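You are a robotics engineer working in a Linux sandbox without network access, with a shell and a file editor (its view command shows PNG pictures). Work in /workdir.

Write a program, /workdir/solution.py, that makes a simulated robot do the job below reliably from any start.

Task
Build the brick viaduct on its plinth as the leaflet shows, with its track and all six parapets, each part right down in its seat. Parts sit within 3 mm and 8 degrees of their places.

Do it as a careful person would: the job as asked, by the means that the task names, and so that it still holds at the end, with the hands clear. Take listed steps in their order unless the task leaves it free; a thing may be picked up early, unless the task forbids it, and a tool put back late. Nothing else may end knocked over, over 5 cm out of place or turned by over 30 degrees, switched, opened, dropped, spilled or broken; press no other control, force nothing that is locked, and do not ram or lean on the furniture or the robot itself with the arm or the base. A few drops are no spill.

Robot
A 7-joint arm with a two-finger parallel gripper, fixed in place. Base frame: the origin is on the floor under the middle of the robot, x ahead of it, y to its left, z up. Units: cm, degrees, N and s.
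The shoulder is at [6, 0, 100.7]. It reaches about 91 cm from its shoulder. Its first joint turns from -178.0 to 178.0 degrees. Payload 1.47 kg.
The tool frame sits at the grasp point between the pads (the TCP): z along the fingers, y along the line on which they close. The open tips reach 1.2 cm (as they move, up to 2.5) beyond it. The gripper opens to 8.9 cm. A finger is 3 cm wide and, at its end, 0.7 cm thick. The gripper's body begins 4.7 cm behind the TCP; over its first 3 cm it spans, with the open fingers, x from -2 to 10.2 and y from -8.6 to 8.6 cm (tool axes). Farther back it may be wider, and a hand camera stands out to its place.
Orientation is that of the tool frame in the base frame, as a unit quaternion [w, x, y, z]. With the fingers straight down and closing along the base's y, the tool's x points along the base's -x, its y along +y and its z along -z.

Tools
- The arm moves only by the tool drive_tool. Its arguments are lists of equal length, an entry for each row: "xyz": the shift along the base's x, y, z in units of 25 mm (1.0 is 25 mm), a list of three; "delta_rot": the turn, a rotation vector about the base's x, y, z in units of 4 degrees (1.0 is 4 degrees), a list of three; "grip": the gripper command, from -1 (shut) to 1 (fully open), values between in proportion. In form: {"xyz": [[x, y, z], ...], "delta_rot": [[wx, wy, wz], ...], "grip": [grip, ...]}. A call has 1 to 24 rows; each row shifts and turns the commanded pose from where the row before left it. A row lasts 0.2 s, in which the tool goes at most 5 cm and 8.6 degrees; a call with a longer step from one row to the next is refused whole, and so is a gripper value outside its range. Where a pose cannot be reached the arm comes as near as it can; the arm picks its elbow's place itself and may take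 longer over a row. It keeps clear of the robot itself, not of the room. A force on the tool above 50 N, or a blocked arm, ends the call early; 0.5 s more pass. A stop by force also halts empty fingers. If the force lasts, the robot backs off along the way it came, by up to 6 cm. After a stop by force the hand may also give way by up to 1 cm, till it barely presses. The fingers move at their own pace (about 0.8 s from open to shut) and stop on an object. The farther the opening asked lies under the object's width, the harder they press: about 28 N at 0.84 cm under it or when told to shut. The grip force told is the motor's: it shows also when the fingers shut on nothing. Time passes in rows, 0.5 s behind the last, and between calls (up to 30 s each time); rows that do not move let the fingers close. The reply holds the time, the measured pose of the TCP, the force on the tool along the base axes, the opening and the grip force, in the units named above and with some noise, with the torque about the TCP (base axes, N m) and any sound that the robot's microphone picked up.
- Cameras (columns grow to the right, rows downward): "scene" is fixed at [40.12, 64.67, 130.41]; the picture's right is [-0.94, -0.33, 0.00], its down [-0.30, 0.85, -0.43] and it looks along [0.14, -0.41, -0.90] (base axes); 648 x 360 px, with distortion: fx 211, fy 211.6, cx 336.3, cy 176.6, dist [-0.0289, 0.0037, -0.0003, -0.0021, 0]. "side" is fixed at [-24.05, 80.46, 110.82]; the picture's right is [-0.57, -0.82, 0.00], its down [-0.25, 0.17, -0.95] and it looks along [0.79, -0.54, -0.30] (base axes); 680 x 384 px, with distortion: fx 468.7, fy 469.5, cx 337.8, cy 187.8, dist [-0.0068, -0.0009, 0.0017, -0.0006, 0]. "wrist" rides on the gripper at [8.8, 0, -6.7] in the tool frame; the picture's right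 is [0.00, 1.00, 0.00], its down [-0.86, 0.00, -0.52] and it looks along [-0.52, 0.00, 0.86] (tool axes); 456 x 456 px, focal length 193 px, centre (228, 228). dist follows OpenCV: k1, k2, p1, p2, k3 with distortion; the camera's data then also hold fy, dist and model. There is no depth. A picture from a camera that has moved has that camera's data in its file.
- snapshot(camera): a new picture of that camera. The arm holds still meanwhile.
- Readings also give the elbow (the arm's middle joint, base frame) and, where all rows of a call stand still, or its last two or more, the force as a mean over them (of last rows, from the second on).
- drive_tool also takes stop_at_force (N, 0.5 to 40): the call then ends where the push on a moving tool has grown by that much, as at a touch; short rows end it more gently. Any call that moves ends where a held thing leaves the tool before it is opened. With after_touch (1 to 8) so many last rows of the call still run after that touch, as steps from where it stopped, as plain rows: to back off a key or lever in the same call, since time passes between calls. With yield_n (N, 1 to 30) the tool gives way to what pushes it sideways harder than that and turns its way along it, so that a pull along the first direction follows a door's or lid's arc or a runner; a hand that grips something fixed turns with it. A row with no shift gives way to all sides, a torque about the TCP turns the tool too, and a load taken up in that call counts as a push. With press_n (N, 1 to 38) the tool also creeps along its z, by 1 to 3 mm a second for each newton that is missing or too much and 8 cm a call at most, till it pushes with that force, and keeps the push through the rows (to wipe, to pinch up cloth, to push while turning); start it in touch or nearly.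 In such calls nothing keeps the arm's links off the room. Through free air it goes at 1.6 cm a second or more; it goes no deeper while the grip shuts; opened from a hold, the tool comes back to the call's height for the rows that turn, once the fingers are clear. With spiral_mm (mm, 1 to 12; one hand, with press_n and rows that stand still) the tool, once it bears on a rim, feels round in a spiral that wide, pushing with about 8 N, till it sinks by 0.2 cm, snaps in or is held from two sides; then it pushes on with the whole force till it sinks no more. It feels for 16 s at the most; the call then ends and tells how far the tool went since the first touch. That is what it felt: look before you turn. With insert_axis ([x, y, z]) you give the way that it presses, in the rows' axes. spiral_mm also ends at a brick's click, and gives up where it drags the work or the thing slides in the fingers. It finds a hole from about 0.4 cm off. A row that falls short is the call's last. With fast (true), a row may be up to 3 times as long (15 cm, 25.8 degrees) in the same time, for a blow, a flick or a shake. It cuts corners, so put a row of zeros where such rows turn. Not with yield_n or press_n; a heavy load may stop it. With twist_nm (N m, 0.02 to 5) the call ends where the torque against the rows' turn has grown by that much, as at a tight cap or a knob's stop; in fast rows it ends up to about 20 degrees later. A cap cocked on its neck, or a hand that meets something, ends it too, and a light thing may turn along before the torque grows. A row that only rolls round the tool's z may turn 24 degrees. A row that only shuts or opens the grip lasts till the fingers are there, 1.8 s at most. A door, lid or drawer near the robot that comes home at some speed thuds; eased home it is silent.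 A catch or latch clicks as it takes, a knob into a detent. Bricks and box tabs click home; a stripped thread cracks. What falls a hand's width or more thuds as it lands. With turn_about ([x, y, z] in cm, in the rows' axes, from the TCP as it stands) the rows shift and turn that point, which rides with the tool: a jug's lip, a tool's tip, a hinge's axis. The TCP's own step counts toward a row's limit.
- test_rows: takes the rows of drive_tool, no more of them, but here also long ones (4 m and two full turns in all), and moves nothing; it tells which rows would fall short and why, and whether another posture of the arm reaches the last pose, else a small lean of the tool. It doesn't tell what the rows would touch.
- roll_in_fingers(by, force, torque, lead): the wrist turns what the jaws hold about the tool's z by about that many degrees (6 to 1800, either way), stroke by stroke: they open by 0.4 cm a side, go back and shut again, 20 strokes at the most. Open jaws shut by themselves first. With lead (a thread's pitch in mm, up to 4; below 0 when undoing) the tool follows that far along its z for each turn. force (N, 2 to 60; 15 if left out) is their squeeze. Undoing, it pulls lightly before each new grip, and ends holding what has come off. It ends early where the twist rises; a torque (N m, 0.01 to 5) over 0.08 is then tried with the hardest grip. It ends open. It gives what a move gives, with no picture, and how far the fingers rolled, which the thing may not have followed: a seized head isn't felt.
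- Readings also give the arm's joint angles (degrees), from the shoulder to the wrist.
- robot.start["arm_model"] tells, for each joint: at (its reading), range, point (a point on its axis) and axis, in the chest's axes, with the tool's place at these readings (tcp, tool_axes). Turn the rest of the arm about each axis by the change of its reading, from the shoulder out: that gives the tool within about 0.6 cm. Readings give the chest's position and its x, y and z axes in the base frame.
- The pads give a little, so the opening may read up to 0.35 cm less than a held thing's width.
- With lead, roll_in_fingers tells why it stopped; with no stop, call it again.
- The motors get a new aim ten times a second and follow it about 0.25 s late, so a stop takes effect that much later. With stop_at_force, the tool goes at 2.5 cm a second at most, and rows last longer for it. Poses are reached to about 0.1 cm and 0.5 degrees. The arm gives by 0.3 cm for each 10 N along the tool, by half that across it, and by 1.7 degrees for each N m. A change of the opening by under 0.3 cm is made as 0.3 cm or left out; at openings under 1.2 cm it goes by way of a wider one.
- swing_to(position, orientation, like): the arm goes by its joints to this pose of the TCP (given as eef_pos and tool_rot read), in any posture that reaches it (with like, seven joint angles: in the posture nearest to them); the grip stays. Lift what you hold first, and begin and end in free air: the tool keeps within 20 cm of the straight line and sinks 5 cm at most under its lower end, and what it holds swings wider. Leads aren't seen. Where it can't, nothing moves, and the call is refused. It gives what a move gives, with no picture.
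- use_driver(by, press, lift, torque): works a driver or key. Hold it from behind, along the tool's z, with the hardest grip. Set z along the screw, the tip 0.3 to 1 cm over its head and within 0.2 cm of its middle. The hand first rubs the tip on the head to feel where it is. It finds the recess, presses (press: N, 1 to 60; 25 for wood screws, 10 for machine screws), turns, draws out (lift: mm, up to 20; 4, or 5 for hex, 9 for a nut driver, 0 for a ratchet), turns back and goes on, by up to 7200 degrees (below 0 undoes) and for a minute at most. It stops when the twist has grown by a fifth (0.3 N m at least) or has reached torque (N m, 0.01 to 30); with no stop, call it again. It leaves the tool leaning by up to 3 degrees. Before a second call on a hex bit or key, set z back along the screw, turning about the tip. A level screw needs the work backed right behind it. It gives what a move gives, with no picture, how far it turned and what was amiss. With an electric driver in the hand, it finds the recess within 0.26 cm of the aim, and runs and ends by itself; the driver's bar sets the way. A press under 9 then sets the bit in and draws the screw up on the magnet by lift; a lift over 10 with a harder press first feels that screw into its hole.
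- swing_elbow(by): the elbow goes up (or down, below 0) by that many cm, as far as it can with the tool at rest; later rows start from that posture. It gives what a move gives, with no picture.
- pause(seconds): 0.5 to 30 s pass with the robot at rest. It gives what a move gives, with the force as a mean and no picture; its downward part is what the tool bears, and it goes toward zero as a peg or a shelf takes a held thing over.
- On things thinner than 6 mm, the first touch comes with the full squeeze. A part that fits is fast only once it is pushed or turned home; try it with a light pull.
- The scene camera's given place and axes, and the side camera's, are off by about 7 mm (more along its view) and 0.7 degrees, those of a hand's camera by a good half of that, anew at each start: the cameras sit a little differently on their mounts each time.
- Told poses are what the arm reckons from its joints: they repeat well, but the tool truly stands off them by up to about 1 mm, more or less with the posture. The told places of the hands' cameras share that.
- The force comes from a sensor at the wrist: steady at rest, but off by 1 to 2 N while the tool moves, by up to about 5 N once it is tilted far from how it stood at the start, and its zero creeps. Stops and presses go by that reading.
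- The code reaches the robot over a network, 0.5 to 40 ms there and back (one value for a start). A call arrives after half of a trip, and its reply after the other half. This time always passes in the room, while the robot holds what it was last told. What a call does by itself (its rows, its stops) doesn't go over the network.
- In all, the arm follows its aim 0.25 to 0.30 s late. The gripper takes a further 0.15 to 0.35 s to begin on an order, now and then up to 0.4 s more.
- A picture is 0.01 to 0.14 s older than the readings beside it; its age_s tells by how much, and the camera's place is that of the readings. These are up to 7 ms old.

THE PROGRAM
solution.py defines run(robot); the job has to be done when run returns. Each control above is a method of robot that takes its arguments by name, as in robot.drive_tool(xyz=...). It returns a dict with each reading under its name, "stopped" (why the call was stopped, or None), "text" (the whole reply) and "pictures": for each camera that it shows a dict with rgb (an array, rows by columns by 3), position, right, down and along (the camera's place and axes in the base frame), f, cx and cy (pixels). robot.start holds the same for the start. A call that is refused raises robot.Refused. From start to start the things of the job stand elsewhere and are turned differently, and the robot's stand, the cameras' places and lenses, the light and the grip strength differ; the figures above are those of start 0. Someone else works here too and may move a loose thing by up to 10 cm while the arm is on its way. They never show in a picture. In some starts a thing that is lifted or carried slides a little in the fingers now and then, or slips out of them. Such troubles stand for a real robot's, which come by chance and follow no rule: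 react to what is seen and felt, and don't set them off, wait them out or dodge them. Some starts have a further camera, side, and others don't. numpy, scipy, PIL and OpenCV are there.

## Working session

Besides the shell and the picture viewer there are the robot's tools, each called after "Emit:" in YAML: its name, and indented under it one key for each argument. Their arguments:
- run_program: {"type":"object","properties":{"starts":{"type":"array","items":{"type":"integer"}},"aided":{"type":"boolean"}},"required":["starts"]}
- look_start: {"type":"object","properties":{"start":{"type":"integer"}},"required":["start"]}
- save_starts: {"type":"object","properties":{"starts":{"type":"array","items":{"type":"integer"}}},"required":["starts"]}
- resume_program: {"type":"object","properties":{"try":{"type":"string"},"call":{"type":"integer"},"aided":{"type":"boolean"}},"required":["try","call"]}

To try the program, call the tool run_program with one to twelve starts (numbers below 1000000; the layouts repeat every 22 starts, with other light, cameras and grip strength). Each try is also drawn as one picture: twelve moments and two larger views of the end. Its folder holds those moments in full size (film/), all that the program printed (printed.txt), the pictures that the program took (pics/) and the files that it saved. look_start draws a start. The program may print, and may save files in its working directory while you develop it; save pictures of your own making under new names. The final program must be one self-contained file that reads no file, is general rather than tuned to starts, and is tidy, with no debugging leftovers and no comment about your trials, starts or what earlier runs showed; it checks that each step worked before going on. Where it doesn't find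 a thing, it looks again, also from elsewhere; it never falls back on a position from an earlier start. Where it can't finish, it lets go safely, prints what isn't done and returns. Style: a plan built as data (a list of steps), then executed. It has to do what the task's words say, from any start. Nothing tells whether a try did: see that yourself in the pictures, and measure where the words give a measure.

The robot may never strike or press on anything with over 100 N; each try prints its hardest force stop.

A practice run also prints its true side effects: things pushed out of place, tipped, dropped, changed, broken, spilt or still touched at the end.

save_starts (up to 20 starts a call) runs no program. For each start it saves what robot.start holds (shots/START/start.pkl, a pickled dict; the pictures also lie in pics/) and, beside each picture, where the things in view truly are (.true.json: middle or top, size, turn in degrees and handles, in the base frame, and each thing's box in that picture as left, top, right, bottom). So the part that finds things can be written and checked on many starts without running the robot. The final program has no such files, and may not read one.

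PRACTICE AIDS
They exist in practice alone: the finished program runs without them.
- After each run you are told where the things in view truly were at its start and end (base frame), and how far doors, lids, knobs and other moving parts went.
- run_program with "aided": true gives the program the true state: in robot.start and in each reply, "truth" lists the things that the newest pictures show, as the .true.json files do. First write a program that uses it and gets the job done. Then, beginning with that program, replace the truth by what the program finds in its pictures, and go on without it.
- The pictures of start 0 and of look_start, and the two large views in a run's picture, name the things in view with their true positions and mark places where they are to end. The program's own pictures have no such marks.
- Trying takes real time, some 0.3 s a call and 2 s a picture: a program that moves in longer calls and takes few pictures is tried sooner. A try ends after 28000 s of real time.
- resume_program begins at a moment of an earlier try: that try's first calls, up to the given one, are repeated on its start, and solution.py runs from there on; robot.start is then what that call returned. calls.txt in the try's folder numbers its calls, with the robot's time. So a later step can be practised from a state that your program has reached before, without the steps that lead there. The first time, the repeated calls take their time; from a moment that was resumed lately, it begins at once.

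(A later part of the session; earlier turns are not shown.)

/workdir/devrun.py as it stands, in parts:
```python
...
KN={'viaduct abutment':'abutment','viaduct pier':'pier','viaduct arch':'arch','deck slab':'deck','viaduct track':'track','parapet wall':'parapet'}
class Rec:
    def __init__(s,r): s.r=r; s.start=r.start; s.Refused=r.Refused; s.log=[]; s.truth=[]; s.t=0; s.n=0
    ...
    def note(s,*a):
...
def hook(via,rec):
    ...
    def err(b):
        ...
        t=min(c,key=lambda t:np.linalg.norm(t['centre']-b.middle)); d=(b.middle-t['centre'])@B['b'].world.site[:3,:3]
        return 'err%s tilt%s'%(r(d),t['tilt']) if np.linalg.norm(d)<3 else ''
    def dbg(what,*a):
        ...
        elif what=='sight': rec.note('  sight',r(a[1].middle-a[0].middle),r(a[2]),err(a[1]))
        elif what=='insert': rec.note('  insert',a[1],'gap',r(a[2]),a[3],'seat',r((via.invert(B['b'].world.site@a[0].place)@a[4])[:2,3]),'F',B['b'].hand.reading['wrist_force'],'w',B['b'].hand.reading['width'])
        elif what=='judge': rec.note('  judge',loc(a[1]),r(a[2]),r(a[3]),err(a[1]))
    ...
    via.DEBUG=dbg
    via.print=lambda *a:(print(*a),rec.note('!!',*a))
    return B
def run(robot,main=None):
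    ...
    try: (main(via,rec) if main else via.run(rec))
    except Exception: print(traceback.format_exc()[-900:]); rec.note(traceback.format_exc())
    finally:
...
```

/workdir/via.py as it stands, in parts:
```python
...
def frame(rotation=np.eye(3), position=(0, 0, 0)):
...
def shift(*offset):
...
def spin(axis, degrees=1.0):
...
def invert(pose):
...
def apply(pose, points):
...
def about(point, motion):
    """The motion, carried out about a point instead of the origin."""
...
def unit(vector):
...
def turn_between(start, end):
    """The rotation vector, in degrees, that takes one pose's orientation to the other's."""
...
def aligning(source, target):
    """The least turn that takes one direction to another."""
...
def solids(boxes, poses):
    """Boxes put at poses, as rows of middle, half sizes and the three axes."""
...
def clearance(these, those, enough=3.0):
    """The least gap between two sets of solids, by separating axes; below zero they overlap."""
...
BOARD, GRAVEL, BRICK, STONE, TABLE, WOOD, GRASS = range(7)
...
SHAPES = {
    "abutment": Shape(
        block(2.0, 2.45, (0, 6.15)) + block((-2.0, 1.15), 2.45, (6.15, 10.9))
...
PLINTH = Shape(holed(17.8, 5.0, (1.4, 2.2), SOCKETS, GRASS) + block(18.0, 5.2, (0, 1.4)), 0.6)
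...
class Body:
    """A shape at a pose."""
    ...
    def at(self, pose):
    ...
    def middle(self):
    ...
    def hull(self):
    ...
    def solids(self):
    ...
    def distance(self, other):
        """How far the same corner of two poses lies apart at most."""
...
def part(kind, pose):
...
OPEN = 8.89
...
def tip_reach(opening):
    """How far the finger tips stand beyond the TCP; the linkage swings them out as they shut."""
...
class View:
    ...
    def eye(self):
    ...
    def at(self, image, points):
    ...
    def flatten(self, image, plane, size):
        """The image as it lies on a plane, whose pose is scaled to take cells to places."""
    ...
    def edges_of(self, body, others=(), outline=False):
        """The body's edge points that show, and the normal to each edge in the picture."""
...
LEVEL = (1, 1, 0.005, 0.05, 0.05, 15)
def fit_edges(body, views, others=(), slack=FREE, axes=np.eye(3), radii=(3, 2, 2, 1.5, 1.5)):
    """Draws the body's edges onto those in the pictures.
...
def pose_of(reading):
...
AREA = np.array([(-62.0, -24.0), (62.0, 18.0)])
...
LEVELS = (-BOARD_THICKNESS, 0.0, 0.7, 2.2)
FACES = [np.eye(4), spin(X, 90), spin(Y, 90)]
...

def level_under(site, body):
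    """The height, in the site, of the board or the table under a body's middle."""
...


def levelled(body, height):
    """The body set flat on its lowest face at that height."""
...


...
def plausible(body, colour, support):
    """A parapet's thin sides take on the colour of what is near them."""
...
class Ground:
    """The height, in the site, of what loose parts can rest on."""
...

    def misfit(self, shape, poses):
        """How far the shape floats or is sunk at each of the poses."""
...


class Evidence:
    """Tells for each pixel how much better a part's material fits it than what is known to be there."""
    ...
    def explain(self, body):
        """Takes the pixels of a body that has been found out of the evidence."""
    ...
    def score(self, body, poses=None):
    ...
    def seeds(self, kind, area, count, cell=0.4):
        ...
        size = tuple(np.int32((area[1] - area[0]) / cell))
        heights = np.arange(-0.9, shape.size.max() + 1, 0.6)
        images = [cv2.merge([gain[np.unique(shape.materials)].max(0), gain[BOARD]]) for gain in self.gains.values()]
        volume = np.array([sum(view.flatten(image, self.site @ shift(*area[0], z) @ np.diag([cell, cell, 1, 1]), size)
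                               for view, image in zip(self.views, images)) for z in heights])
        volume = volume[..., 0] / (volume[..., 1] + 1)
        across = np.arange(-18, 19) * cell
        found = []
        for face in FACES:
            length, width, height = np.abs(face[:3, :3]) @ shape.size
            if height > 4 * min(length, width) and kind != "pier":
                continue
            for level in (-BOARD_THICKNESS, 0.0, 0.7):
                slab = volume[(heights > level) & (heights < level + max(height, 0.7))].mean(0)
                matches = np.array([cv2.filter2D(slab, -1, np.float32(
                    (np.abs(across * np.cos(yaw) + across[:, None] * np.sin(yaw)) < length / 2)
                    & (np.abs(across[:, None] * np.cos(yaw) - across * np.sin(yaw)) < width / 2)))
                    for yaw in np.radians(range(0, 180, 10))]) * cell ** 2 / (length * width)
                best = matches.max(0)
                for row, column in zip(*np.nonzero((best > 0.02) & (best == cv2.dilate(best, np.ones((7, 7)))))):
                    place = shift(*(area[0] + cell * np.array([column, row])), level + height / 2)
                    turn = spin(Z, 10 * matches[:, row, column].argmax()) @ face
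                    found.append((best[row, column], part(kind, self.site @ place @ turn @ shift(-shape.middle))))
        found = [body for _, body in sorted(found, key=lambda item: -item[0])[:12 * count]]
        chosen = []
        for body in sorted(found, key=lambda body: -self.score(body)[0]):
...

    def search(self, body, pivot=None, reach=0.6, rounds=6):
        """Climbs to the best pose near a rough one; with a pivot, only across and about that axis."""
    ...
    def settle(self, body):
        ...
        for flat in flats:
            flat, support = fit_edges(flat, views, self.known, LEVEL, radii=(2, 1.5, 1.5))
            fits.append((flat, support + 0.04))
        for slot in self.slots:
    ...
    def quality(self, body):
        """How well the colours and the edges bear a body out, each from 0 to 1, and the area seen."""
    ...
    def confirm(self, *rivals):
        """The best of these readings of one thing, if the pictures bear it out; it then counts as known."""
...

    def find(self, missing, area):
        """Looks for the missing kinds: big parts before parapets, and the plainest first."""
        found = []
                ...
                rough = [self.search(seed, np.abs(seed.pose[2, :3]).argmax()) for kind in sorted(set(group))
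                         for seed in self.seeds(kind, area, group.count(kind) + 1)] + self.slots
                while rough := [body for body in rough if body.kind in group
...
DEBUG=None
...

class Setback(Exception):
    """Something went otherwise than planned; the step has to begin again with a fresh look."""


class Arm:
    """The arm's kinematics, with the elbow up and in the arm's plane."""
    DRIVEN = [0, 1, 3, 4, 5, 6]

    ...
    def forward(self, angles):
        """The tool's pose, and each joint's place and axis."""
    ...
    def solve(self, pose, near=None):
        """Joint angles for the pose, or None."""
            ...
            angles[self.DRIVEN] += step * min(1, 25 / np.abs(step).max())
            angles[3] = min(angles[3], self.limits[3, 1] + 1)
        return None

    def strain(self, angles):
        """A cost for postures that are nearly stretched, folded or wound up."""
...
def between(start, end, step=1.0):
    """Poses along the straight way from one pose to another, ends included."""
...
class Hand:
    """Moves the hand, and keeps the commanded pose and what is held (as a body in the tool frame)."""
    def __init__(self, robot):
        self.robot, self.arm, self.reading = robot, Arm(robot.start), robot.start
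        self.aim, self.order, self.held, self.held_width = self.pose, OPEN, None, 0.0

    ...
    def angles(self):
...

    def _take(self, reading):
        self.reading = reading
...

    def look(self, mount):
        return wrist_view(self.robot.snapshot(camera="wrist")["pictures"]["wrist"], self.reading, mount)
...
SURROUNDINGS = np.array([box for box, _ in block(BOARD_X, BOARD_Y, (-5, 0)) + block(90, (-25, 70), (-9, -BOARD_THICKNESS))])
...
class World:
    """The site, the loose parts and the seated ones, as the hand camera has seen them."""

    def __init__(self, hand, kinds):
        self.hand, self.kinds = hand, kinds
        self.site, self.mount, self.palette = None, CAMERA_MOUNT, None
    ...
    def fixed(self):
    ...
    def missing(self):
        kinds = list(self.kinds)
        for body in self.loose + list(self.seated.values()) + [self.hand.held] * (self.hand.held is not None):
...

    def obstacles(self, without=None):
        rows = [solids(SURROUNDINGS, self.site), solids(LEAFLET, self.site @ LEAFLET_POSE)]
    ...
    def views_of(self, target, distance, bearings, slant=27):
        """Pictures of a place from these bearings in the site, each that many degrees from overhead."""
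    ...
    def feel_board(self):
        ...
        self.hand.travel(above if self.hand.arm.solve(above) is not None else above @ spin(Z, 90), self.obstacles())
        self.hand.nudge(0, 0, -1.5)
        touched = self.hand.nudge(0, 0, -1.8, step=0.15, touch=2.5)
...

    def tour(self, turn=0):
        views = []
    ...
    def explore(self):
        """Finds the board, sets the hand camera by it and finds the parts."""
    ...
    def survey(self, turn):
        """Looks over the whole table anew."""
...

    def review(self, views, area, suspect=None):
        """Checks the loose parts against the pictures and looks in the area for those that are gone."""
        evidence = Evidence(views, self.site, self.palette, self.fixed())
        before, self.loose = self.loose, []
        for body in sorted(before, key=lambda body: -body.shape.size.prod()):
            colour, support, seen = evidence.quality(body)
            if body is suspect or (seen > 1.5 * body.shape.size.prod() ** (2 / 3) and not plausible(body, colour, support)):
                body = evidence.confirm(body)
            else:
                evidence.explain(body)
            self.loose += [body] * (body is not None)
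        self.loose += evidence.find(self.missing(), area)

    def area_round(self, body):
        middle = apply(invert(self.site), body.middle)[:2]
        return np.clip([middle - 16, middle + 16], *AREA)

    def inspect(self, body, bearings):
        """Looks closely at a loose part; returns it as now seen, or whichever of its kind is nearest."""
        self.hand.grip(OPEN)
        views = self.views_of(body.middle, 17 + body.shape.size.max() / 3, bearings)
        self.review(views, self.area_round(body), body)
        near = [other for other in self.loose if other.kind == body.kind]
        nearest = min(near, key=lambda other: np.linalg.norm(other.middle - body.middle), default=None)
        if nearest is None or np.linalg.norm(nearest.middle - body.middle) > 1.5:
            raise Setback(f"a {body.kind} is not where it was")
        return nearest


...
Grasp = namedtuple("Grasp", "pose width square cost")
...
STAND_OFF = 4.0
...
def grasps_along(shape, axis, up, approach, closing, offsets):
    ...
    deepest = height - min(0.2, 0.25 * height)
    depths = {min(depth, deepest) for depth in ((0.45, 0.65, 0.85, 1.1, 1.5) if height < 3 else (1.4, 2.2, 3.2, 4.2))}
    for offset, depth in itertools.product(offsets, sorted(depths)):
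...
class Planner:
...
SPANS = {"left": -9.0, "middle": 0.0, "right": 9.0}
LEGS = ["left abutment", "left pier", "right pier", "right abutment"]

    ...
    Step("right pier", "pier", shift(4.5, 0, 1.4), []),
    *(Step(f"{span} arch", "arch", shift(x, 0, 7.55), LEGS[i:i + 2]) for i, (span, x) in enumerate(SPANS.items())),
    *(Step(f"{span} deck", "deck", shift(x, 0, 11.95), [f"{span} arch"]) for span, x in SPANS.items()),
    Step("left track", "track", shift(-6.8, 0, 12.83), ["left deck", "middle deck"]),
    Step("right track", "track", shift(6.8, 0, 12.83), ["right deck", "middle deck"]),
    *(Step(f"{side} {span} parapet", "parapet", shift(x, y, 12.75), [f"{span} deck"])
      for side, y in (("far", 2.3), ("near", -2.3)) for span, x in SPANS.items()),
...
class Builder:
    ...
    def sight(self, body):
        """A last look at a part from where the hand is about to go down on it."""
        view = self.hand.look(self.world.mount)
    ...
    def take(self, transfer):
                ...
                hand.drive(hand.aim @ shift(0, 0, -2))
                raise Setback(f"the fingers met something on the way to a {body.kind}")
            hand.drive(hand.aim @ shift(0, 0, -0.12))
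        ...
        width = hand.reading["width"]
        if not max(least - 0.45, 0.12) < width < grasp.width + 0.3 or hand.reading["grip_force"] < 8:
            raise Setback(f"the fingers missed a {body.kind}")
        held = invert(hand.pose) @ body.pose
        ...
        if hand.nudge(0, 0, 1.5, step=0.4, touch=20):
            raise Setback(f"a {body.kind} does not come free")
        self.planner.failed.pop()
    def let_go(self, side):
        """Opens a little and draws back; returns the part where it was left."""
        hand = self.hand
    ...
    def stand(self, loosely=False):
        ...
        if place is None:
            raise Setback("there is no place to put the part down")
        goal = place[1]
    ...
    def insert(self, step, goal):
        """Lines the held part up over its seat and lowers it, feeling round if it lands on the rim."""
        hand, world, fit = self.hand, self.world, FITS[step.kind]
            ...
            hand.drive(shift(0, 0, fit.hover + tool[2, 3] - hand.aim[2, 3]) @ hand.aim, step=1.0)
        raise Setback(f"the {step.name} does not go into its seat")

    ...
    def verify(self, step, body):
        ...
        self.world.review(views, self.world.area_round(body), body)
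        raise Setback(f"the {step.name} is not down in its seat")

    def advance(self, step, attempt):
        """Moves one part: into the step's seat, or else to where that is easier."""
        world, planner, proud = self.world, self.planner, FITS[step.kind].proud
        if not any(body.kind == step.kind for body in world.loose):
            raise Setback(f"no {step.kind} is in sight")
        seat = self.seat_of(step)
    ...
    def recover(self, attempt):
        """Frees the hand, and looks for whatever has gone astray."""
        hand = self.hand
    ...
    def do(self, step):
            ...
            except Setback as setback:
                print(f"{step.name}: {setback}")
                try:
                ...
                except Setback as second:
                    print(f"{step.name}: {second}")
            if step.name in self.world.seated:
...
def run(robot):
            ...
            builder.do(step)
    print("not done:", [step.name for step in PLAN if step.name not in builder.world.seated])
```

```bash
cd /workdir; cp -r src src_v1; python - <<'E'
import re
def sub(path,old,new,count=1):
    s=open(path).read(); assert old in s,(path,old); open(path,'w').write(s.replace(old,new,count))
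# ---- arm
p='src/f_arm.py'
sub(p,'''class Setback(Exception):
    """Something went otherwise than planned; the step has to begin again with a fresh look."""
''','''class Setback(Exception):
    """Something went otherwise than planned; it names the body, if any, that needs a fresh look."""

    def __init__(self, message, body=None):
        super().__init__(message)
        self.body = body
''')
sub(p,'''            angles[3] = min(angles[3], self.limits[3, 1] + 1)
        return None''','''            angles[3] = min(angles[3], self.limits[3, 1] + 1)
            if angles[3] < self.limits[3, 0] - 15:
                break
        return None''')
s=open(p).read()
a=s.index('    def _take(self, reading):'); b=s.index('    def look(self, mount):')
s=s[:a]+'''    def _note(self, reading):
        self.reading = reading
        if self.held is not None and reading["width"] < max(self.order + 0.6, 0.15) * (self.order > 0) + 0.15 * (self.order == 0):
            lost, self.held = self.load, None
            raise Setback(f"a {lost.kind} has left the fingers", lost)

    def _rows(self, rows, **options):
        return self.robot.drive_tool(xyz=[list(move / 2.5) for move, _ in rows],
                                     delta_rot=[list(turn / 4) for _, turn in rows],
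                                     grip=[2 * self.order / OPEN - 1] * len(rows), **options)

    def drive(self, *goals, step=4.0, touch=None):
        """Goes straight from pose to pose. With touch, it ends at that force, and tells whether it did."""
        way = [self.aim]
        for goal in goals:
            way += between(way[-1], goal, step)[1:]
        for first in range(0, len(way) - 1, 24):
            leg = way[first:first + 25]
            reading = self._rows([(b[:3, 3] - a[:3, 3], turn_between(a, b)) for a, b in itertools.pairwise(leg)],
                                 **({"stop_at_force": touch} if touch else {}))
            self.aim, reached = leg[-1], pose_of(reading)
            if touch and reading["stopped"]:
                along = unit(leg[-1][:3, 3] - leg[0][:3, 3])
                self.aim = shift(along * (along @ (reached - self.aim)[:3, 3])) @ self.aim
            elif reading["stopped"] or np.linalg.norm((reached - self.aim)[:3, 3]) > 1:
                self.aim = reached
                self._note(reading)
                raise Setback("the hand fell short")
            self._note(reading)
            if reading["stopped"]:
                return True
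        return False

    def nudge(self, *offset, **options):
        return self.drive(shift(*offset) @ self.aim, **options)

    def sink_to(self, level, beyond=0.4):
        """Sinks till it touches, gently near the level where that is due; tells how much higher it was."""
        for stop, step in ((level + 1.0, 0.3), (level - beyond, 0.12)):
            if self.aim[2, 3] > stop + 0.1 and self.nudge(0, 0, stop - self.aim[2, 3], step=step, touch=2.5):
                return self.pose[2, 3] - level
        return -np.inf

    def feel(self, obstacles, beyond=0.4):
        """Sinks onto the obstacles; tells how much higher they are than thought."""
        rows, level = self.solids(self.aim), self.aim[2, 3]
        while (gap := clearance(rows, obstacles)) > 0.003:
            rows[:, 0, 2] -= gap
            level -= gap
        return self.sink_to(level, beyond)

    def centre_on(self, goal):
        """Goes to a pose and takes out what the arm has missed it by."""
        self.drive(goal, step=2.0)
        miss = (goal - self.pose)[:3, 3]
        if np.linalg.norm(miss[:2]) > 0.06:
            self.nudge(miss)

    def grip(self, opening):
        opening, self.held = float(np.clip(opening, 0, OPEN)), None
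        if opening != self.order:
            self.order = opening
            self.reading = self._rows([(np.zeros(3), np.zeros(3))])

    def _swing(self, arc, angles):
        """Swings by the joints to the arc's end, or else follows the arc by rows."""
        x, y, z, w = Rotation.from_matrix(arc[-1][:3, :3]).as_quat()
        try:
            reading = self.robot.swing_to(position=list(arc[-1][:3, 3]), orientation=[w, x, y, z], like=list(angles))
        except self.robot.Refused:
            self.drive(*arc[1:], step=3.5)
            return
        self.aim = pose_of(reading) if reading["stopped"] else arc[-1]
        self._note(reading)
        if reading["stopped"]:
            raise Setback("a swing was stopped")

    def travel(self, goal, obstacles):
        """Swings to a pose, rising first and sinking last no more than the obstacles need."""
        if (final := self.arm.solve(goal)) is None:
            raise Setback("a pose is out of reach")
        lowest = min(self.aim[2, 3], goal[2, 3])
        for height in lowest + np.arange(0, 37, 4):
            up, down = self.arm.rise(self.aim, self.angles, height), self.arm.rise(goal, final, height)
            start, (top, end) = up[-1][1], down[-1]
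            count = int(np.abs(end - start).max() / 4) + 3
            arc = np.array([self.arm.forward(angles)[0] for angles in np.linspace(start, end, count)[:-1]] + [top])
            if clearance(self.solids(arc), obstacles) > (2.0 if count > 8 else 1.2):
                self.drive(*(pose for pose, _ in up[1:]), step=3.5)
                self._swing(arc, end)
                self.drive(*(pose for pose, _ in down[-2::-1]), step=3.5)
                return
        raise Setback("there is no free way")

'''+s[b:]
s=s.replace('max(self.order + 0.6, 0.15) * (self.order > 0) + 0.15 * (self.order == 0)','self.order + 0.2')
s=s.replace('self.aim, self.order, self.held, self.held_width = self.pose, OPEN, None, 0.0','self.aim, self.order, self.held = self.pose, OPEN, None')
s=s.replace('''        if self.held is not None and reading["width"] < self.order + 0.2:''','''        let_slip = reading["width"] < self.order + 0.2 or "left the tool" in (reading["stopped"] or "")
        if self.held is not None and let_slip:''')
open(p,'w').write(s)

# ---- find
p='src/e_find.py'
s=open(p).read()
a=s.index('def level_under('); b=s.index('def levelled(')
s=s[:a]+s[b:]
a=s.index('        heights = np.arange(-0.9, shape.size.max()'); b=s.index('        found = [body for _, body in sorted(found')
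s=s[:a]+'''        images = [cv2.merge([gain[np.unique(shape.materials)].max(0), gain[BOARD]]) for gain in self.gains.values()]

        @functools.cache
        def layer(z):
            plane = self.site @ shift(*area[0], z) @ np.diag([cell, cell, 1, 1])
            total = sum(view.flatten(image, plane, size) for view, image in zip(self.views, images))
            return total[..., 0] / (total[..., 1] + 1)

        heights, across, found = np.arange(-0.9, 30, 0.6), np.arange(-18, 19) * cell, []
        for face, level in itertools.product(FACES, {*LEVELS, self.ground.height_at(0, 1.6)}):
            length, width, height = np.abs(face[:3, :3]) @ shape.size
            slab = np.mean([layer(z) for z in heights[(heights > level) & (heights < level + max(height, 0.7))]], 0)
            matches = np.array([cv2.filter2D(slab, -1, np.float32(
                (np.abs(across * np.cos(yaw) + across[:, None] * np.sin(yaw)) < length / 2)
                & (np.abs(across[:, None] * np.cos(yaw) - across * np.sin(yaw)) < width / 2)))
                for yaw in np.radians(range(0, 180, 10))]) * cell ** 2 / (length * width)
            best = matches.max(0)
            for row, column in zip(*np.nonzero((best > 0.02) & (best == cv2.dilate(best, np.ones((7, 7)))))):
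                place = np.r_[area[0] + cell * np.array([column, row]), level + height / 2]
                if level < 1 or (np.abs(place[:2]) < PLINTH.hull[1, :2]).all():
                    turn = spin(Z, 10 * matches[:, row, column].argmax()) @ face
                    found.append((best[row, column], part(kind, self.site @ shift(place) @ turn @ shift(-shape.middle))))
'''+s[b:]
s=s.replace('''            slab = np.mean([layer(z)''','''            if height > 4 * min(length, width) and kind != "pier":
                continue
            slab = np.mean([layer(z)''')
s=s.replace('''    def misfit(self, shape, poses):''','''    def height_at(self, x, y):
        column, row = np.int32((np.clip((x, y), AREA[0], AREA[1] - 1) - AREA[0]) / self.CELL)
        return round(float(self.lowest[row, column]), 2)

    def misfit(self, shape, poses):''')
s=s.replace('''            flat, support = fit_edges(flat, views, self.known, LEVEL, radii=(2, 1.5, 1.5))
            fits.append((flat, support + 0.04))''','''            flat, support = fit_edges(flat, views, self.known, LEVEL, radii=(2, 1.5, 1.5))
            fits.append((flat, support + 0.1))''')
s=s.replace('''    def find(self, missing, area):
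        """Looks for the missing kinds: big parts before parapets, and the plainest first."""''','''    def find(self, missing, area, likely):
        """Looks for the missing kinds, also at likely poses: big parts before parapets, the plainest first."""''')
s=s.replace("group.count(kind) + 1)] + self.slots","group.count(kind) + 1)] + self.slots + likely")
open(p,'w').write(s)

# ---- world
p='src/g_world.py'
s=open(p).read()
s=s.replace('''    def __init__(self, hand, kinds):
        self.hand, self.kinds = hand, kinds''','''    def __init__(self, hand, plan):
        self.hand, self.plan = hand, plan''')
s=s.replace("kinds = list(self.kinds)","kinds = [step.kind for step in self.plan]")
s=s.replace('''    def obstacles(self, without=None):''','''    def open_steps(self):
        """The steps that are not done and have all that they rest on."""
        return [step for step in self.plan
                if step.name not in self.seated and all(name in self.seated for name in step.rests_on)]

    def obstacles(self, without=None):''')
a=s.index('        self.hand.nudge(0, 0, -1.5)'); b=s.index('    def tour(')
s=s[:a]+'''        rise = self.hand.feel(solids(SURROUNDINGS, self.site), beyond=0.8)
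        self.hand.nudge(0, 0, 3)
        self.hand.grip(OPEN)
        return self.site[2, 3] + (rise if abs(rise) < 0.6 else 0)

'''+s[b:]
a=s.index('    def review(')
s=s[:a]+'''    def review(self, views, area, suspect=None):
        """Checks the loose parts against the pictures and looks in the area for those that are gone."""
        evidence = Evidence(views, self.site, self.palette, self.fixed())
        before, self.loose = self.loose, []
        for body in sorted(before, key=lambda body: -body.shape.size.prod()):
            colour, support, seen = evidence.quality(body)
            plain = seen > 2 * np.sort(body.shape.size)[1:].prod()
            if body is suspect or (plain and not plausible(body, colour, support)):
                body = evidence.confirm(body)
            else:
                evidence.explain(body)
            self.loose += [body] * (body is not None)
        seats = [part(step.kind, self.site @ step.place) for step in self.open_steps()]
        self.loose += evidence.find(self.missing(), area, seats)

    def inspect(self, body, turn=0):
        """Looks closely where a part should be; returns it as now seen, or None if it is not there."""
        self.hand.grip(OPEN)
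        x, y, _ = apply(invert(self.site), body.middle)
        fall = body.bottom - self.site[2, 3] - Ground(self.site, self.fixed()).height_at(x, y)
        target = body.middle - Z * fall * (body not in self.loose)
        views = self.views_of(target, 18 + body.shape.size.max() / 3, np.add((-170, -80, 10), turn))
        if views:
            self.review(views, np.clip([(x - 16, y - 16), (x + 16, y + 16)], *AREA), body)
        near = [other for other in self.loose if other.kind == body.kind and np.linalg.norm(other.middle - target) < 1.5]
        return near[0] if near else None

'''+'\n'
open(p,'w').write(s)

# ---- plan
p='src/h_plan.py'
sub(p,'''    depths = {min(depth, deepest) for depth in ((0.45, 0.65, 0.85, 1.1, 1.5) if height < 3 else (1.4, 2.2, 3.2, 4.2))}''','''    depths = {min(depth, deepest) for depth in ((0.65, 0.85, 1.1, 1.5) if height < 3 else (1.4, 2.2, 3.2, 4.2))}''')
E
cat > src/i_build.py <<'E'
# ------------------------------------------------------------------------------------ the plan

Step = namedtuple("Step", "name kind place rests_on beside")
SPANS = {"left": -9.0, "middle": 0.0, "right": 9.0}
LEGS = ["left abutment", "left pier", "right pier", "right abutment"]

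PLAN = [
    Step("left abutment", "abutment", shift(-14.5, 0, 1.4), [], []),
    Step("right abutment", "abutment", shift(14.5, 0, 1.4) @ spin(Z, 180), [], []),
    Step("left pier", "pier", shift(-4.5, 0, 1.4), [], []),
    Step("right pier", "pier", shift(4.5, 0, 1.4), [], []),
    *(Step(f"{span} arch", "arch", shift(x, 0, 7.55), LEGS[i:i + 2], []) for i, (span, x) in enumerate(SPANS.items())),
    Step("middle deck", "deck", shift(0, 0, 11.95), ["middle arch"], []),
    Step("left deck", "deck", shift(-9.04, 0, 11.95), ["left arch"], ["middle deck"]),
    Step("right deck", "deck", shift(9.04, 0, 11.95), ["right arch"], ["middle deck"]),
    Step("left track", "track", shift(-6.8, 0, 12.83), ["left deck", "middle deck"], []),
    Step("right track", "track", shift(6.8, 0, 12.83), ["right deck", "middle deck"], ["left track"]),
    *(Step(f"{side} {span} parapet", "parapet", shift(x, y, 12.75), [f"{span} deck"], [])
      for side, y in (("far", 2.3), ("near", -2.3)) for span, x in SPANS.items()),
]
PLACES = {step.name: step.place for step in PLAN}

# Per kind: the height over its seat from which it is lined up, how proud the fingers may have to let it go,
# the height above which it has landed on an end and not on a side, and where along it it is pressed home.
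Fit = namedtuple("Fit", "hover proud end_stop presses")
FITS = {
    "abutment": Fit(1.8, 0, np.inf, (-0.5,)),
    "pier": Fit(1.8, 0, np.inf, (0,)),
    "arch": Fit(6.2, 0, np.inf, (0,)),
    "deck": Fit(2.0, 0, 0.6, (0,)),
    "track": Fit(2.0, 0.25, 0.5, (-4.5, 4.5)),
    "parapet": Fit(2.4, 0, 0.8, (-2.6, 2.6)),
}
PROBES = (0, 0, 0.13, -0.13, 0.26, -0.26)
DOWN = 0.16
TRIES_PER_STEP = 10


# --------------------------------------------------------------------------------- doing the job

class Builder:
    def __init__(self, robot):
        self.hand = Hand(robot)
        self.world = World(self.hand, PLAN)
        self.planner = Planner(self.world)

    def seat_of(self, step, view=None):
        """Where the step's part belongs, going by its neighbours, as seen in this view if one is given."""
        world, seats = self.world, []
        guides = [(world.seated[name], PLACES[name]) for name in step.rests_on + step.beside if name in world.seated]
        for guide, place in guides or [(Body(PLINTH, world.site), np.eye(4))]:
            if view:
                others = [body for body in world.fixed() + [self.hand.load] if body.distance(guide) > 1e-6]
                guide = fit_edges(guide, [view], others, (0.1, 0.1, 0.005, 0.02, 0.02, 0.4), radii=(2.5, 2, 1.5))[0]
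            seats += [pose @ invert(place) @ step.place for pose in (guide.pose, guide.pose @ spin(Z, 180))
                      if pose[:3, 0] @ (world.site @ place)[:3, 0] > 0]
        seat = world.site @ step.place
        move = np.mean([(other - seat)[:3, 3] for other in seats], 0) * (1, 1, 0)
        return shift(move) @ seat @ spin(Z, np.mean([turn_between(seat, other)[2] for other in seats]))

    def check_hold(self, view, skew=False):
        """Finds how the held part sits in the fingers: it may have slid down or swivelled between the pads."""
        hand, world = self.hand, self.world
        load, axes = hand.held.at(view.tool @ hand.held.pose), view.tool[:3, :3]
        known = world.fixed() + world.loose
        evidence = Evidence([view], world.site, world.palette, known, grounded=False)
        pads, down = apply(view.tool, 2 * Z), axes[2, 1] * axes[:, 1] - Z
        poses = np.array([shift(drop * down) @ about(pads, spin(axes[:, 1], swivel)) @ load.pose
                          for drop in np.arange(0, 2.5, 0.15) for swivel in range(-12, 13, 3)])
        starts = [(load, (0.12, 0.06, 0.05, 0.3, 0.5, 0.4), 0.1)]
        starts += [(load.at(pose), (0.1, 0.06, 0.12, 0.3, 1.5, 0.4), 0)
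                   for pose in poses[np.argsort(-evidence.score(load, poses))[:3]]]
        starts += [(start, (0.5, 0.2, 0.5, 6, 8, 6), 0.07)
                   for start in ([load, evidence.search(load, reach=0.5, rounds=9)] if skew else [])]
        fits = []
        for start, slack, bonus in starts:
            seen, support = fit_edges(start, [view], known, slack, axes, (2.5, 2, 1.5, 1.5))
            fits.append((support + bonus + 0.3 * evidence.quality(seen)[0], support, seen))
        _, support, seen = max(fits, key=lambda fit: fit[0])
        if DEBUG: DEBUG('hold', hand.held, load.at(invert(view.tool) @ seen.pose), [round(f[0],2) for f in fits]+[support])
        if support > 0.4:
            hand.held = seen.at(invert(view.tool) @ seen.pose)

    def sight(self, body):
        """A last look at a part from where the hand is about to go down on it."""
        view = self.hand.look(self.world.mount)
        others = self.world.fixed() + [other for other in self.world.loose if other is not body]
        seen, support = fit_edges(body, [view], others, (0.15, 0.15, 0.02, 0.3, 0.3, 1), radii=(3, 2, 1.5))
        if DEBUG: DEBUG('sight', body, seen, support)
        if support < 0.4 and len(view.edges_of(body, others)[0]) > 25:
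            raise Setback(f"a {body.kind} is not where it was", body)
        return seen if support > 0.5 else body

    def take(self, transfer):
        hand, world, grasp = self.hand, self.world, transfer.grasp
        self.planner.failed.append(transfer.body.pose @ grasp.pose)
        hand.grip(transfer.opening)
        hand.travel(transfer.body.pose @ grasp.pose @ shift(0, 0, -STAND_OFF), world.obstacles())
        body = self.sight(transfer.body)
        tool = body.pose @ grasp.pose
        hand.centre_on(tool @ shift(0, 0, -STAND_OFF))
        end, thin = hand.aim @ shift(0, 0, STAND_OFF), body.middle[2] - body.bottom < 0.5
        if hand.drive(shift(0, 0, 0.4 * thin) @ end, step=0.4, touch=5):
            if np.linalg.norm((hand.pose - tool)[:3, 3]) > 0.3:
                raise Setback(f"the fingers met something on the way to a {body.kind}", transfer.body)
            hand.drive(hand.aim @ shift(0, 0, -0.12))
        elif thin:
            body = self.gauge(body, end, world.obstacles(without=transfer.body))
        least = grasp.width if grasp.square else body.shape.size[np.abs(grasp.pose[:3, 1]).argmax()]
        hand.grip(least - 1.3)
        width = hand.reading["width"]
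        if not max(least - 0.45, 0.25) < width < grasp.width + 0.3 or hand.reading["grip_force"] < 8:
            raise Setback(f"the fingers missed a {body.kind}", transfer.body)
        held = invert(hand.pose) @ body.pose
        if grasp.square or width < least + 0.03:
            closing = held[:3, np.abs(held[1, :3]).argmax()]
            held = about(apply(held, body.shape.middle), aligning(closing * np.sign(closing[1]), Y)) @ held
            held[1, 3] -= np.mean(pad_contact(body.shape, invert(held) @ shift(0, 0, tip_reach(width)))[:2])
        world.loose.remove(transfer.body)
        hand.held = body.at(held)
        if hand.nudge(0, 0, 1.5, step=0.4, touch=20):
            world.loose.append(self.let_go(0.4))
            raise Setback(f"a {body.kind} does not come free", world.loose[-1])
        self.planner.failed.pop()

    def gauge(self, body, tool, obstacles):
        """Brings the open fingers to a thin part at a height that is taken from the ground beside it."""
        hand, rise = self.hand, 0.0
        if clearance(hand.solids(shift(0, 0, -1.2) @ tool), obstacles) < 0:
            rise = hand.feel(obstacles)
            if DEBUG: DEBUG('gauge', round(rise, 2))
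        rise = rise if abs(rise) < 0.4 else 0.0
        hand.drive(shift(0, 0, rise) @ tool, step=0.4)
        return body.at(shift(0, 0, rise) @ body.pose)

    def let_go(self, side):
        """Opens a little and draws back; returns the part where it was left."""
        hand = self.hand
        body = hand.load
        hand.grip(max(hand.reading["width"] + 0.1 + 2 * side, 1.3))
        hand.drive(hand.aim @ shift(0, 0, -STAND_OFF), step=1.0)
        return body

    def stand(self, skew=False):
        """Stands the held part on a free place of the board, and looks how it has come to rest."""
        hand, world = self.hand, self.world
        hand.drive(*(pose for pose, _ in hand.arm.rise(hand.aim, hand.angles, hand.aim[2, 3] + 2)))
        self.check_hold(hand.look(world.mount), skew)
        place = self.planner.place_for(hand.load, Grasp(invert(hand.held.pose), hand.reading["width"], True, 0))
        if place is None:
            raise Setback("there is no place to put the part down")
        goal = place[1]
        hand.travel(shift(0, 0, 3) @ goal @ invert(hand.held.pose), world.obstacles())
        self.check_hold(hand.look(world.mount))
        hand.drive(shift(0, 0, 2.5) @ goal @ invert(hand.held.pose), step=0.4, touch=3)
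        rise = hand.feel(world.obstacles(), beyond=1.0)
        if DEBUG: DEBUG('stand', hand.load, round(rise, 2))
        body = self.let_go(0.6)
        world.loose.append(levelled(body, world.site[2, 3]))
        world.inspect(world.loose[-1])

    def insert(self, step, goal):
        """Lines the held part up over its seat and lowers it, feeling round if it lands on the rim."""
        hand, world, fit = self.hand, self.world, FITS[step.kind]
        flip = spin(Z, 180 * (goal[:3, 0] @ self.seat_of(step)[:3, 0] < 0))
        hand.travel(shift(0, 0, fit.hover) @ goal @ invert(hand.held.pose), world.obstacles())
        misses = np.zeros(2, int)
        while misses.max() < len(PROBES):
            view = hand.look(world.mount)
            self.check_hold(view)
            seat = self.seat_of(step, view)
            tool = seat @ shift(*np.take(PROBES, misses), 0) @ flip @ invert(hand.held.pose)
            hover = shift(0, 0, fit.hover) @ tool
            if np.linalg.norm(turn_between(hand.aim, tool)) > 15 or clearance(hand.solids(hover), world.obstacles()) < 0.2:
                break
            hand.centre_on(hover)
            gap = hand.sink_to(tool[2, 3])
            if DEBUG: DEBUG('insert', step, misses.tolist(), gap, '', seat)
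            if gap < 0.24:
                return self.let_go(0.4)
            along = gap > fit.end_stop if np.isfinite(fit.end_stop) else misses[0] < misses[1]
            misses[0 if along else 1] += 1
            hand.nudge(0, 0, hover[2, 3] - hand.aim[2, 3], step=1.0)
        raise Setback(f"the {step.name} does not go into its seat", part(step.kind, goal))

    def touch_top(self, body, along, obstacles):
        """Presses on a part with the shut fingers, which stay there; tells how much higher it is than thought."""
        hand = self.hand
        top = apply(body.pose, body.shape.hull[1] * Z + along * X)
        lengthwise = body.pose[:3, 0] * (1, 1, 0) * np.sign(body.pose[:3, 0] @ hand.aim[:3, 0])
        above = shift(top + (1.3 + tip_reach(0)) * Z) @ frame(np.column_stack(
            [unit(lengthwise), np.cross(-Z, unit(lengthwise)), -Z]))
        if np.linalg.norm(turn_between(hand.aim, above)) < 45 and np.linalg.norm((above - hand.aim)[:3, 3]) < 10:
            hand.drive(shift(0, 0, max(above[2, 3] - hand.aim[2, 3], 0)) @ hand.aim, above, step=2.0)
        else:
            hand.travel(above, obstacles)
        hand.grip(0)
        return hand.feel(obstacles)

    def verify(self, step, body):
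        """Looks at a part in its seat and presses it home; it counts as seated if it is right down."""
        hand, world = self.hand, self.world
        others = world.fixed()
        body = levelled(body, (world.site @ step.place)[2, 3])
        body, support = fit_edges(body, [hand.look(world.mount)], others, (0.1, 0.1, 0.005, 0.02, 0.02, 0.5),
                                  radii=(2.5, 2, 1.5))
        obstacles = np.concatenate([world.obstacles(), body.solids()])
        rises = [self.touch_top(body, along, obstacles) for along in FITS[step.kind].presses]
        hand.nudge(0, 0, 3)
        if DEBUG: DEBUG('judge', step, body, support, rises)
        if np.abs(rises).max() > DOWN:
            world.loose.append(body.at(shift(0, 0, max(np.mean(rises), 0)) @ body.pose))
            raise Setback(f"the {step.name} is not down in its seat", world.loose[-1])
        world.seated[step.name] = body

    def advance(self, step, attempt):
        """Moves one part: into the step's seat, or else to where that is easier."""
        world, planner, proud = self.world, self.planner, FITS[step.kind].proud
        seat = part(step.kind, self.seat_of(step))
        in_the_way = [body for body in world.loose if clearance(body.solids(), seat.at(shift(0, 0, 0.5) @ seat.pose).hull()) < 0]
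        if not in_the_way and not any(body.kind == step.kind for body in world.loose):
            raise Setback(f"no {step.kind} is in sight")
        body = in_the_way[0] if in_the_way else planner.easiest(step.kind, seat.pose, proud)
        if body.pose[2, 2] < 0.9999 and not (body := world.inspect(body, 50 * attempt)):
            return
        transfer = planner.choose(body, seat.pose, proud) if body.kind == step.kind else planner.to_board(body)
        if DEBUG: DEBUG('plan', step, body, transfer)
        if transfer is None:
            raise Setback(f"a {body.kind} cannot be grasped", body)
        self.take(transfer)
        if transfer.seats:
            self.verify(step, self.insert(step, transfer.goal))
        else:
            self.stand(skew=not transfer.grasp.square)

    def recover(self, setback, attempt):
        """Frees the hand, and looks for whatever has gone astray."""
        hand = self.hand
        if hand.held is not None:
            self.stand()
        else:
            hand.grip(max(hand.reading["width"] + 1.2 * (hand.reading["grip_force"] > 5), hand.order))
            hand.drive(hand.aim @ shift(0, 0, -STAND_OFF), step=1.0)
        if setback.body is not None:
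            self.world.inspect(setback.body, 50 * attempt)
        if self.world.missing():
            self.world.survey(turn=25 * attempt)

    def do(self, step):
        for attempt in range(TRIES_PER_STEP):
            try:
                self.advance(step, attempt)
            except Setback as setback:
                print(f"{step.name}: {setback}")
                try:
                    self.recover(setback, attempt)
                except Setback as second:
                    print(f"{step.name}: {second}")
            if step.name in self.world.seated:
                return


def run(robot):
    builder = Builder(robot)
    builder.world.explore()
    for step in PLAN:
        if step.name in [other.name for other in builder.world.open_steps()]:
            builder.do(step)
    print("not done:", [step.name for step in PLAN if step.name not in builder.world.seated])
E
sh mk.sh; python -c "import via"; grep -n "held_width\|area_round\|\.find(" via.py t7.py t11.py; cat t11.py
```

```text
via.py:1151:        self.loose += evidence.find(self.missing(), area, seats)
t7.py:18:        F=E.find(miss,np.array(area,float))
from t4 import *
import os
KINDS=['abutment']*2+['pier']*2+['arch']*3+['deck']*3+['track']*2+['parapet']*6
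class R: pass
def world(s):
    V,site=views(s); r=R(); r.start=load(s)[1]; h=Hand(r); w=World(h,KINDS); w.site=site; w.surveyed=True
    f=f'm/found{s}.pkl'
    if not os.path.exists(f):
        w.palette=palette_of(site,V); t=time.time(); w.review(V,AREA); print('found',len(w.loose),round(time.time()-t)); pickle.dump([(b.kind,b.pose) for b in w.loose],open(f,'wb'))
    w.loose=[part(k,p) for k,p in pickle.load(open(f,'rb'))]
    return w
SEATS=[('abutment',-14.5,0,1.4,0),('abutment',14.5,0,1.4,180),('pier',-4.5,0,1.4,0),('pier',4.5,0,1.4,0)]+[('arch',x,0,7.55,0) for x in(-9,0,9)]+[('deck',x,0,11.95,0) for x in(-9,0,9)]+[('track',x,0,12.83,0) for x in(-6.8,6.8)]+[('parapet',x,y,12.75,0) for y in(2.3,-2.3) for x in(-9,0,9)]
if __name__=='__main__':
  for s in (map(int,sys.argv[1].split(',')) if sys.argv[1]!='all' else SS):
    w=world(s); P=Planner(w); o=[]; t0=time.time()
    for i,(k,x,y,z,a) in enumerate(SEATS):
        seat=w.site@shift(x,y,z)@spin(Z,a); c=[b for b in w.loose if b.kind==k]
        if not c: o.append('NONE'); continue
        pl=[(P.choose(b,seat,.25*(k=='track')),b) for b in c]; t,b=min(pl,key=lambda a:a[0].cost+5*(not a[0].seats) if a[0] else 99)
        n='%s(%.0f,%.0f)'%(k[:3],*apply(invert(w.site),b.middle)[:2]); txt=''
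        for _ in range(4):
            if not t: txt+=' FAIL'; break
            tool=b.pose@t.grasp.pose
            if t.cost>3 or not t.seats or len(sys.argv)>2: txt+=' [%.1f w%.1f o%.1f t%d>%d%s]'%(t.cost,t.grasp.width,t.opening,tilt_of(-tool[:3,2]),tilt_of(-(t.goal@t.grasp.pose)[:3,2]),'' if t.grasp.square else ' rough')+(' z%.2f'%(apply(t.grasp.pose,Z*tip_reach(t.grasp.width))[2]) if len(sys.argv)>2 else '')
            if t.seats: break
            w.loose.remove(b); b=b.at(t.goal); b=levelled(b,w.site[2,3]); w.loose.append(b); txt+='>(%.0f,%.0f)'%tuple(apply(invert(w.site),b.middle)[:2]); t=P.choose(b,seat,.25*(k=='track'))
        w.loose.remove(b); w.seated[i]=b.at(seat)
        if txt: o.append(n+txt)
    print(s,round(time.time()-t0),'s',' | '.join(o))
```

```bash
cd /workdir; python - <<'E'
s=open('devrun.py').read()
s=s.replace("    via.print=lambda *a:(print(*a),rec.note('!!',*a))","""    def pr(*a):
        print(*a); rec.note('!!',*a); B['n']=B.get('n',0)+1
        if B['n']>=LIMITS['setbacks']: raise Cap()
    via.print=pr""")
s=s.replace("class Rec:","LIMITS={'setbacks':7,'sim':1300}\nclass Cap(Exception): pass\nclass Rec:")
s=s.replace("            s.n+=1\n","            s.n+=1\n            if s.t-s.start['t']>LIMITS['sim']: raise Cap()\n")
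s=s.replace("    except Exception: print(","    except Cap: print('CAP')\n    except Exception: print(")
s=s.replace("""'gap',r(a[2]),a[3],'seat',r((via.invert(B['b'].world.site@a[0].place)@a[4])[:2,3]),'F',B['b'].hand.reading['wrist_force'],'w',B['b'].hand.reading['width'])""","""'gap',r(a[2]),'seat',r((via.invert(B['b'].world.site@a[0].place)@a[4])[:2,3]))""")
s=s.replace("return 'err%s tilt%s'%(r(d),t['tilt'])","return 'e%s t%s'%(str(r(d)).replace(' ',''),t['tilt'])")
open('devrun.py','w').write(s)
E
cat > dg.sh <<'E'
#!/bin/sh
# compact diag: dg.sh runprefix [from]
for d in /workdir/runs/$1*; do echo "== $d"; awk -v f=${2:-0} '$1>=f' $d/diag.txt | grep -v "confirm" | grep -v "hold \[-\?0.0[0-9]*, -\?0.0[0-9]*, -\?0.0[0-9]*\] \[-\?0\.[0-9], -\?0\.[0-9], -\?0\.[0-9]\]" | grep -v "sight \[.*\] 0\.[5-9]" | sed 's/, /,/g; s/  */ /g' | cut -c1-140; done
E
chmod +x dg.sh
```

```text
(no output)
```

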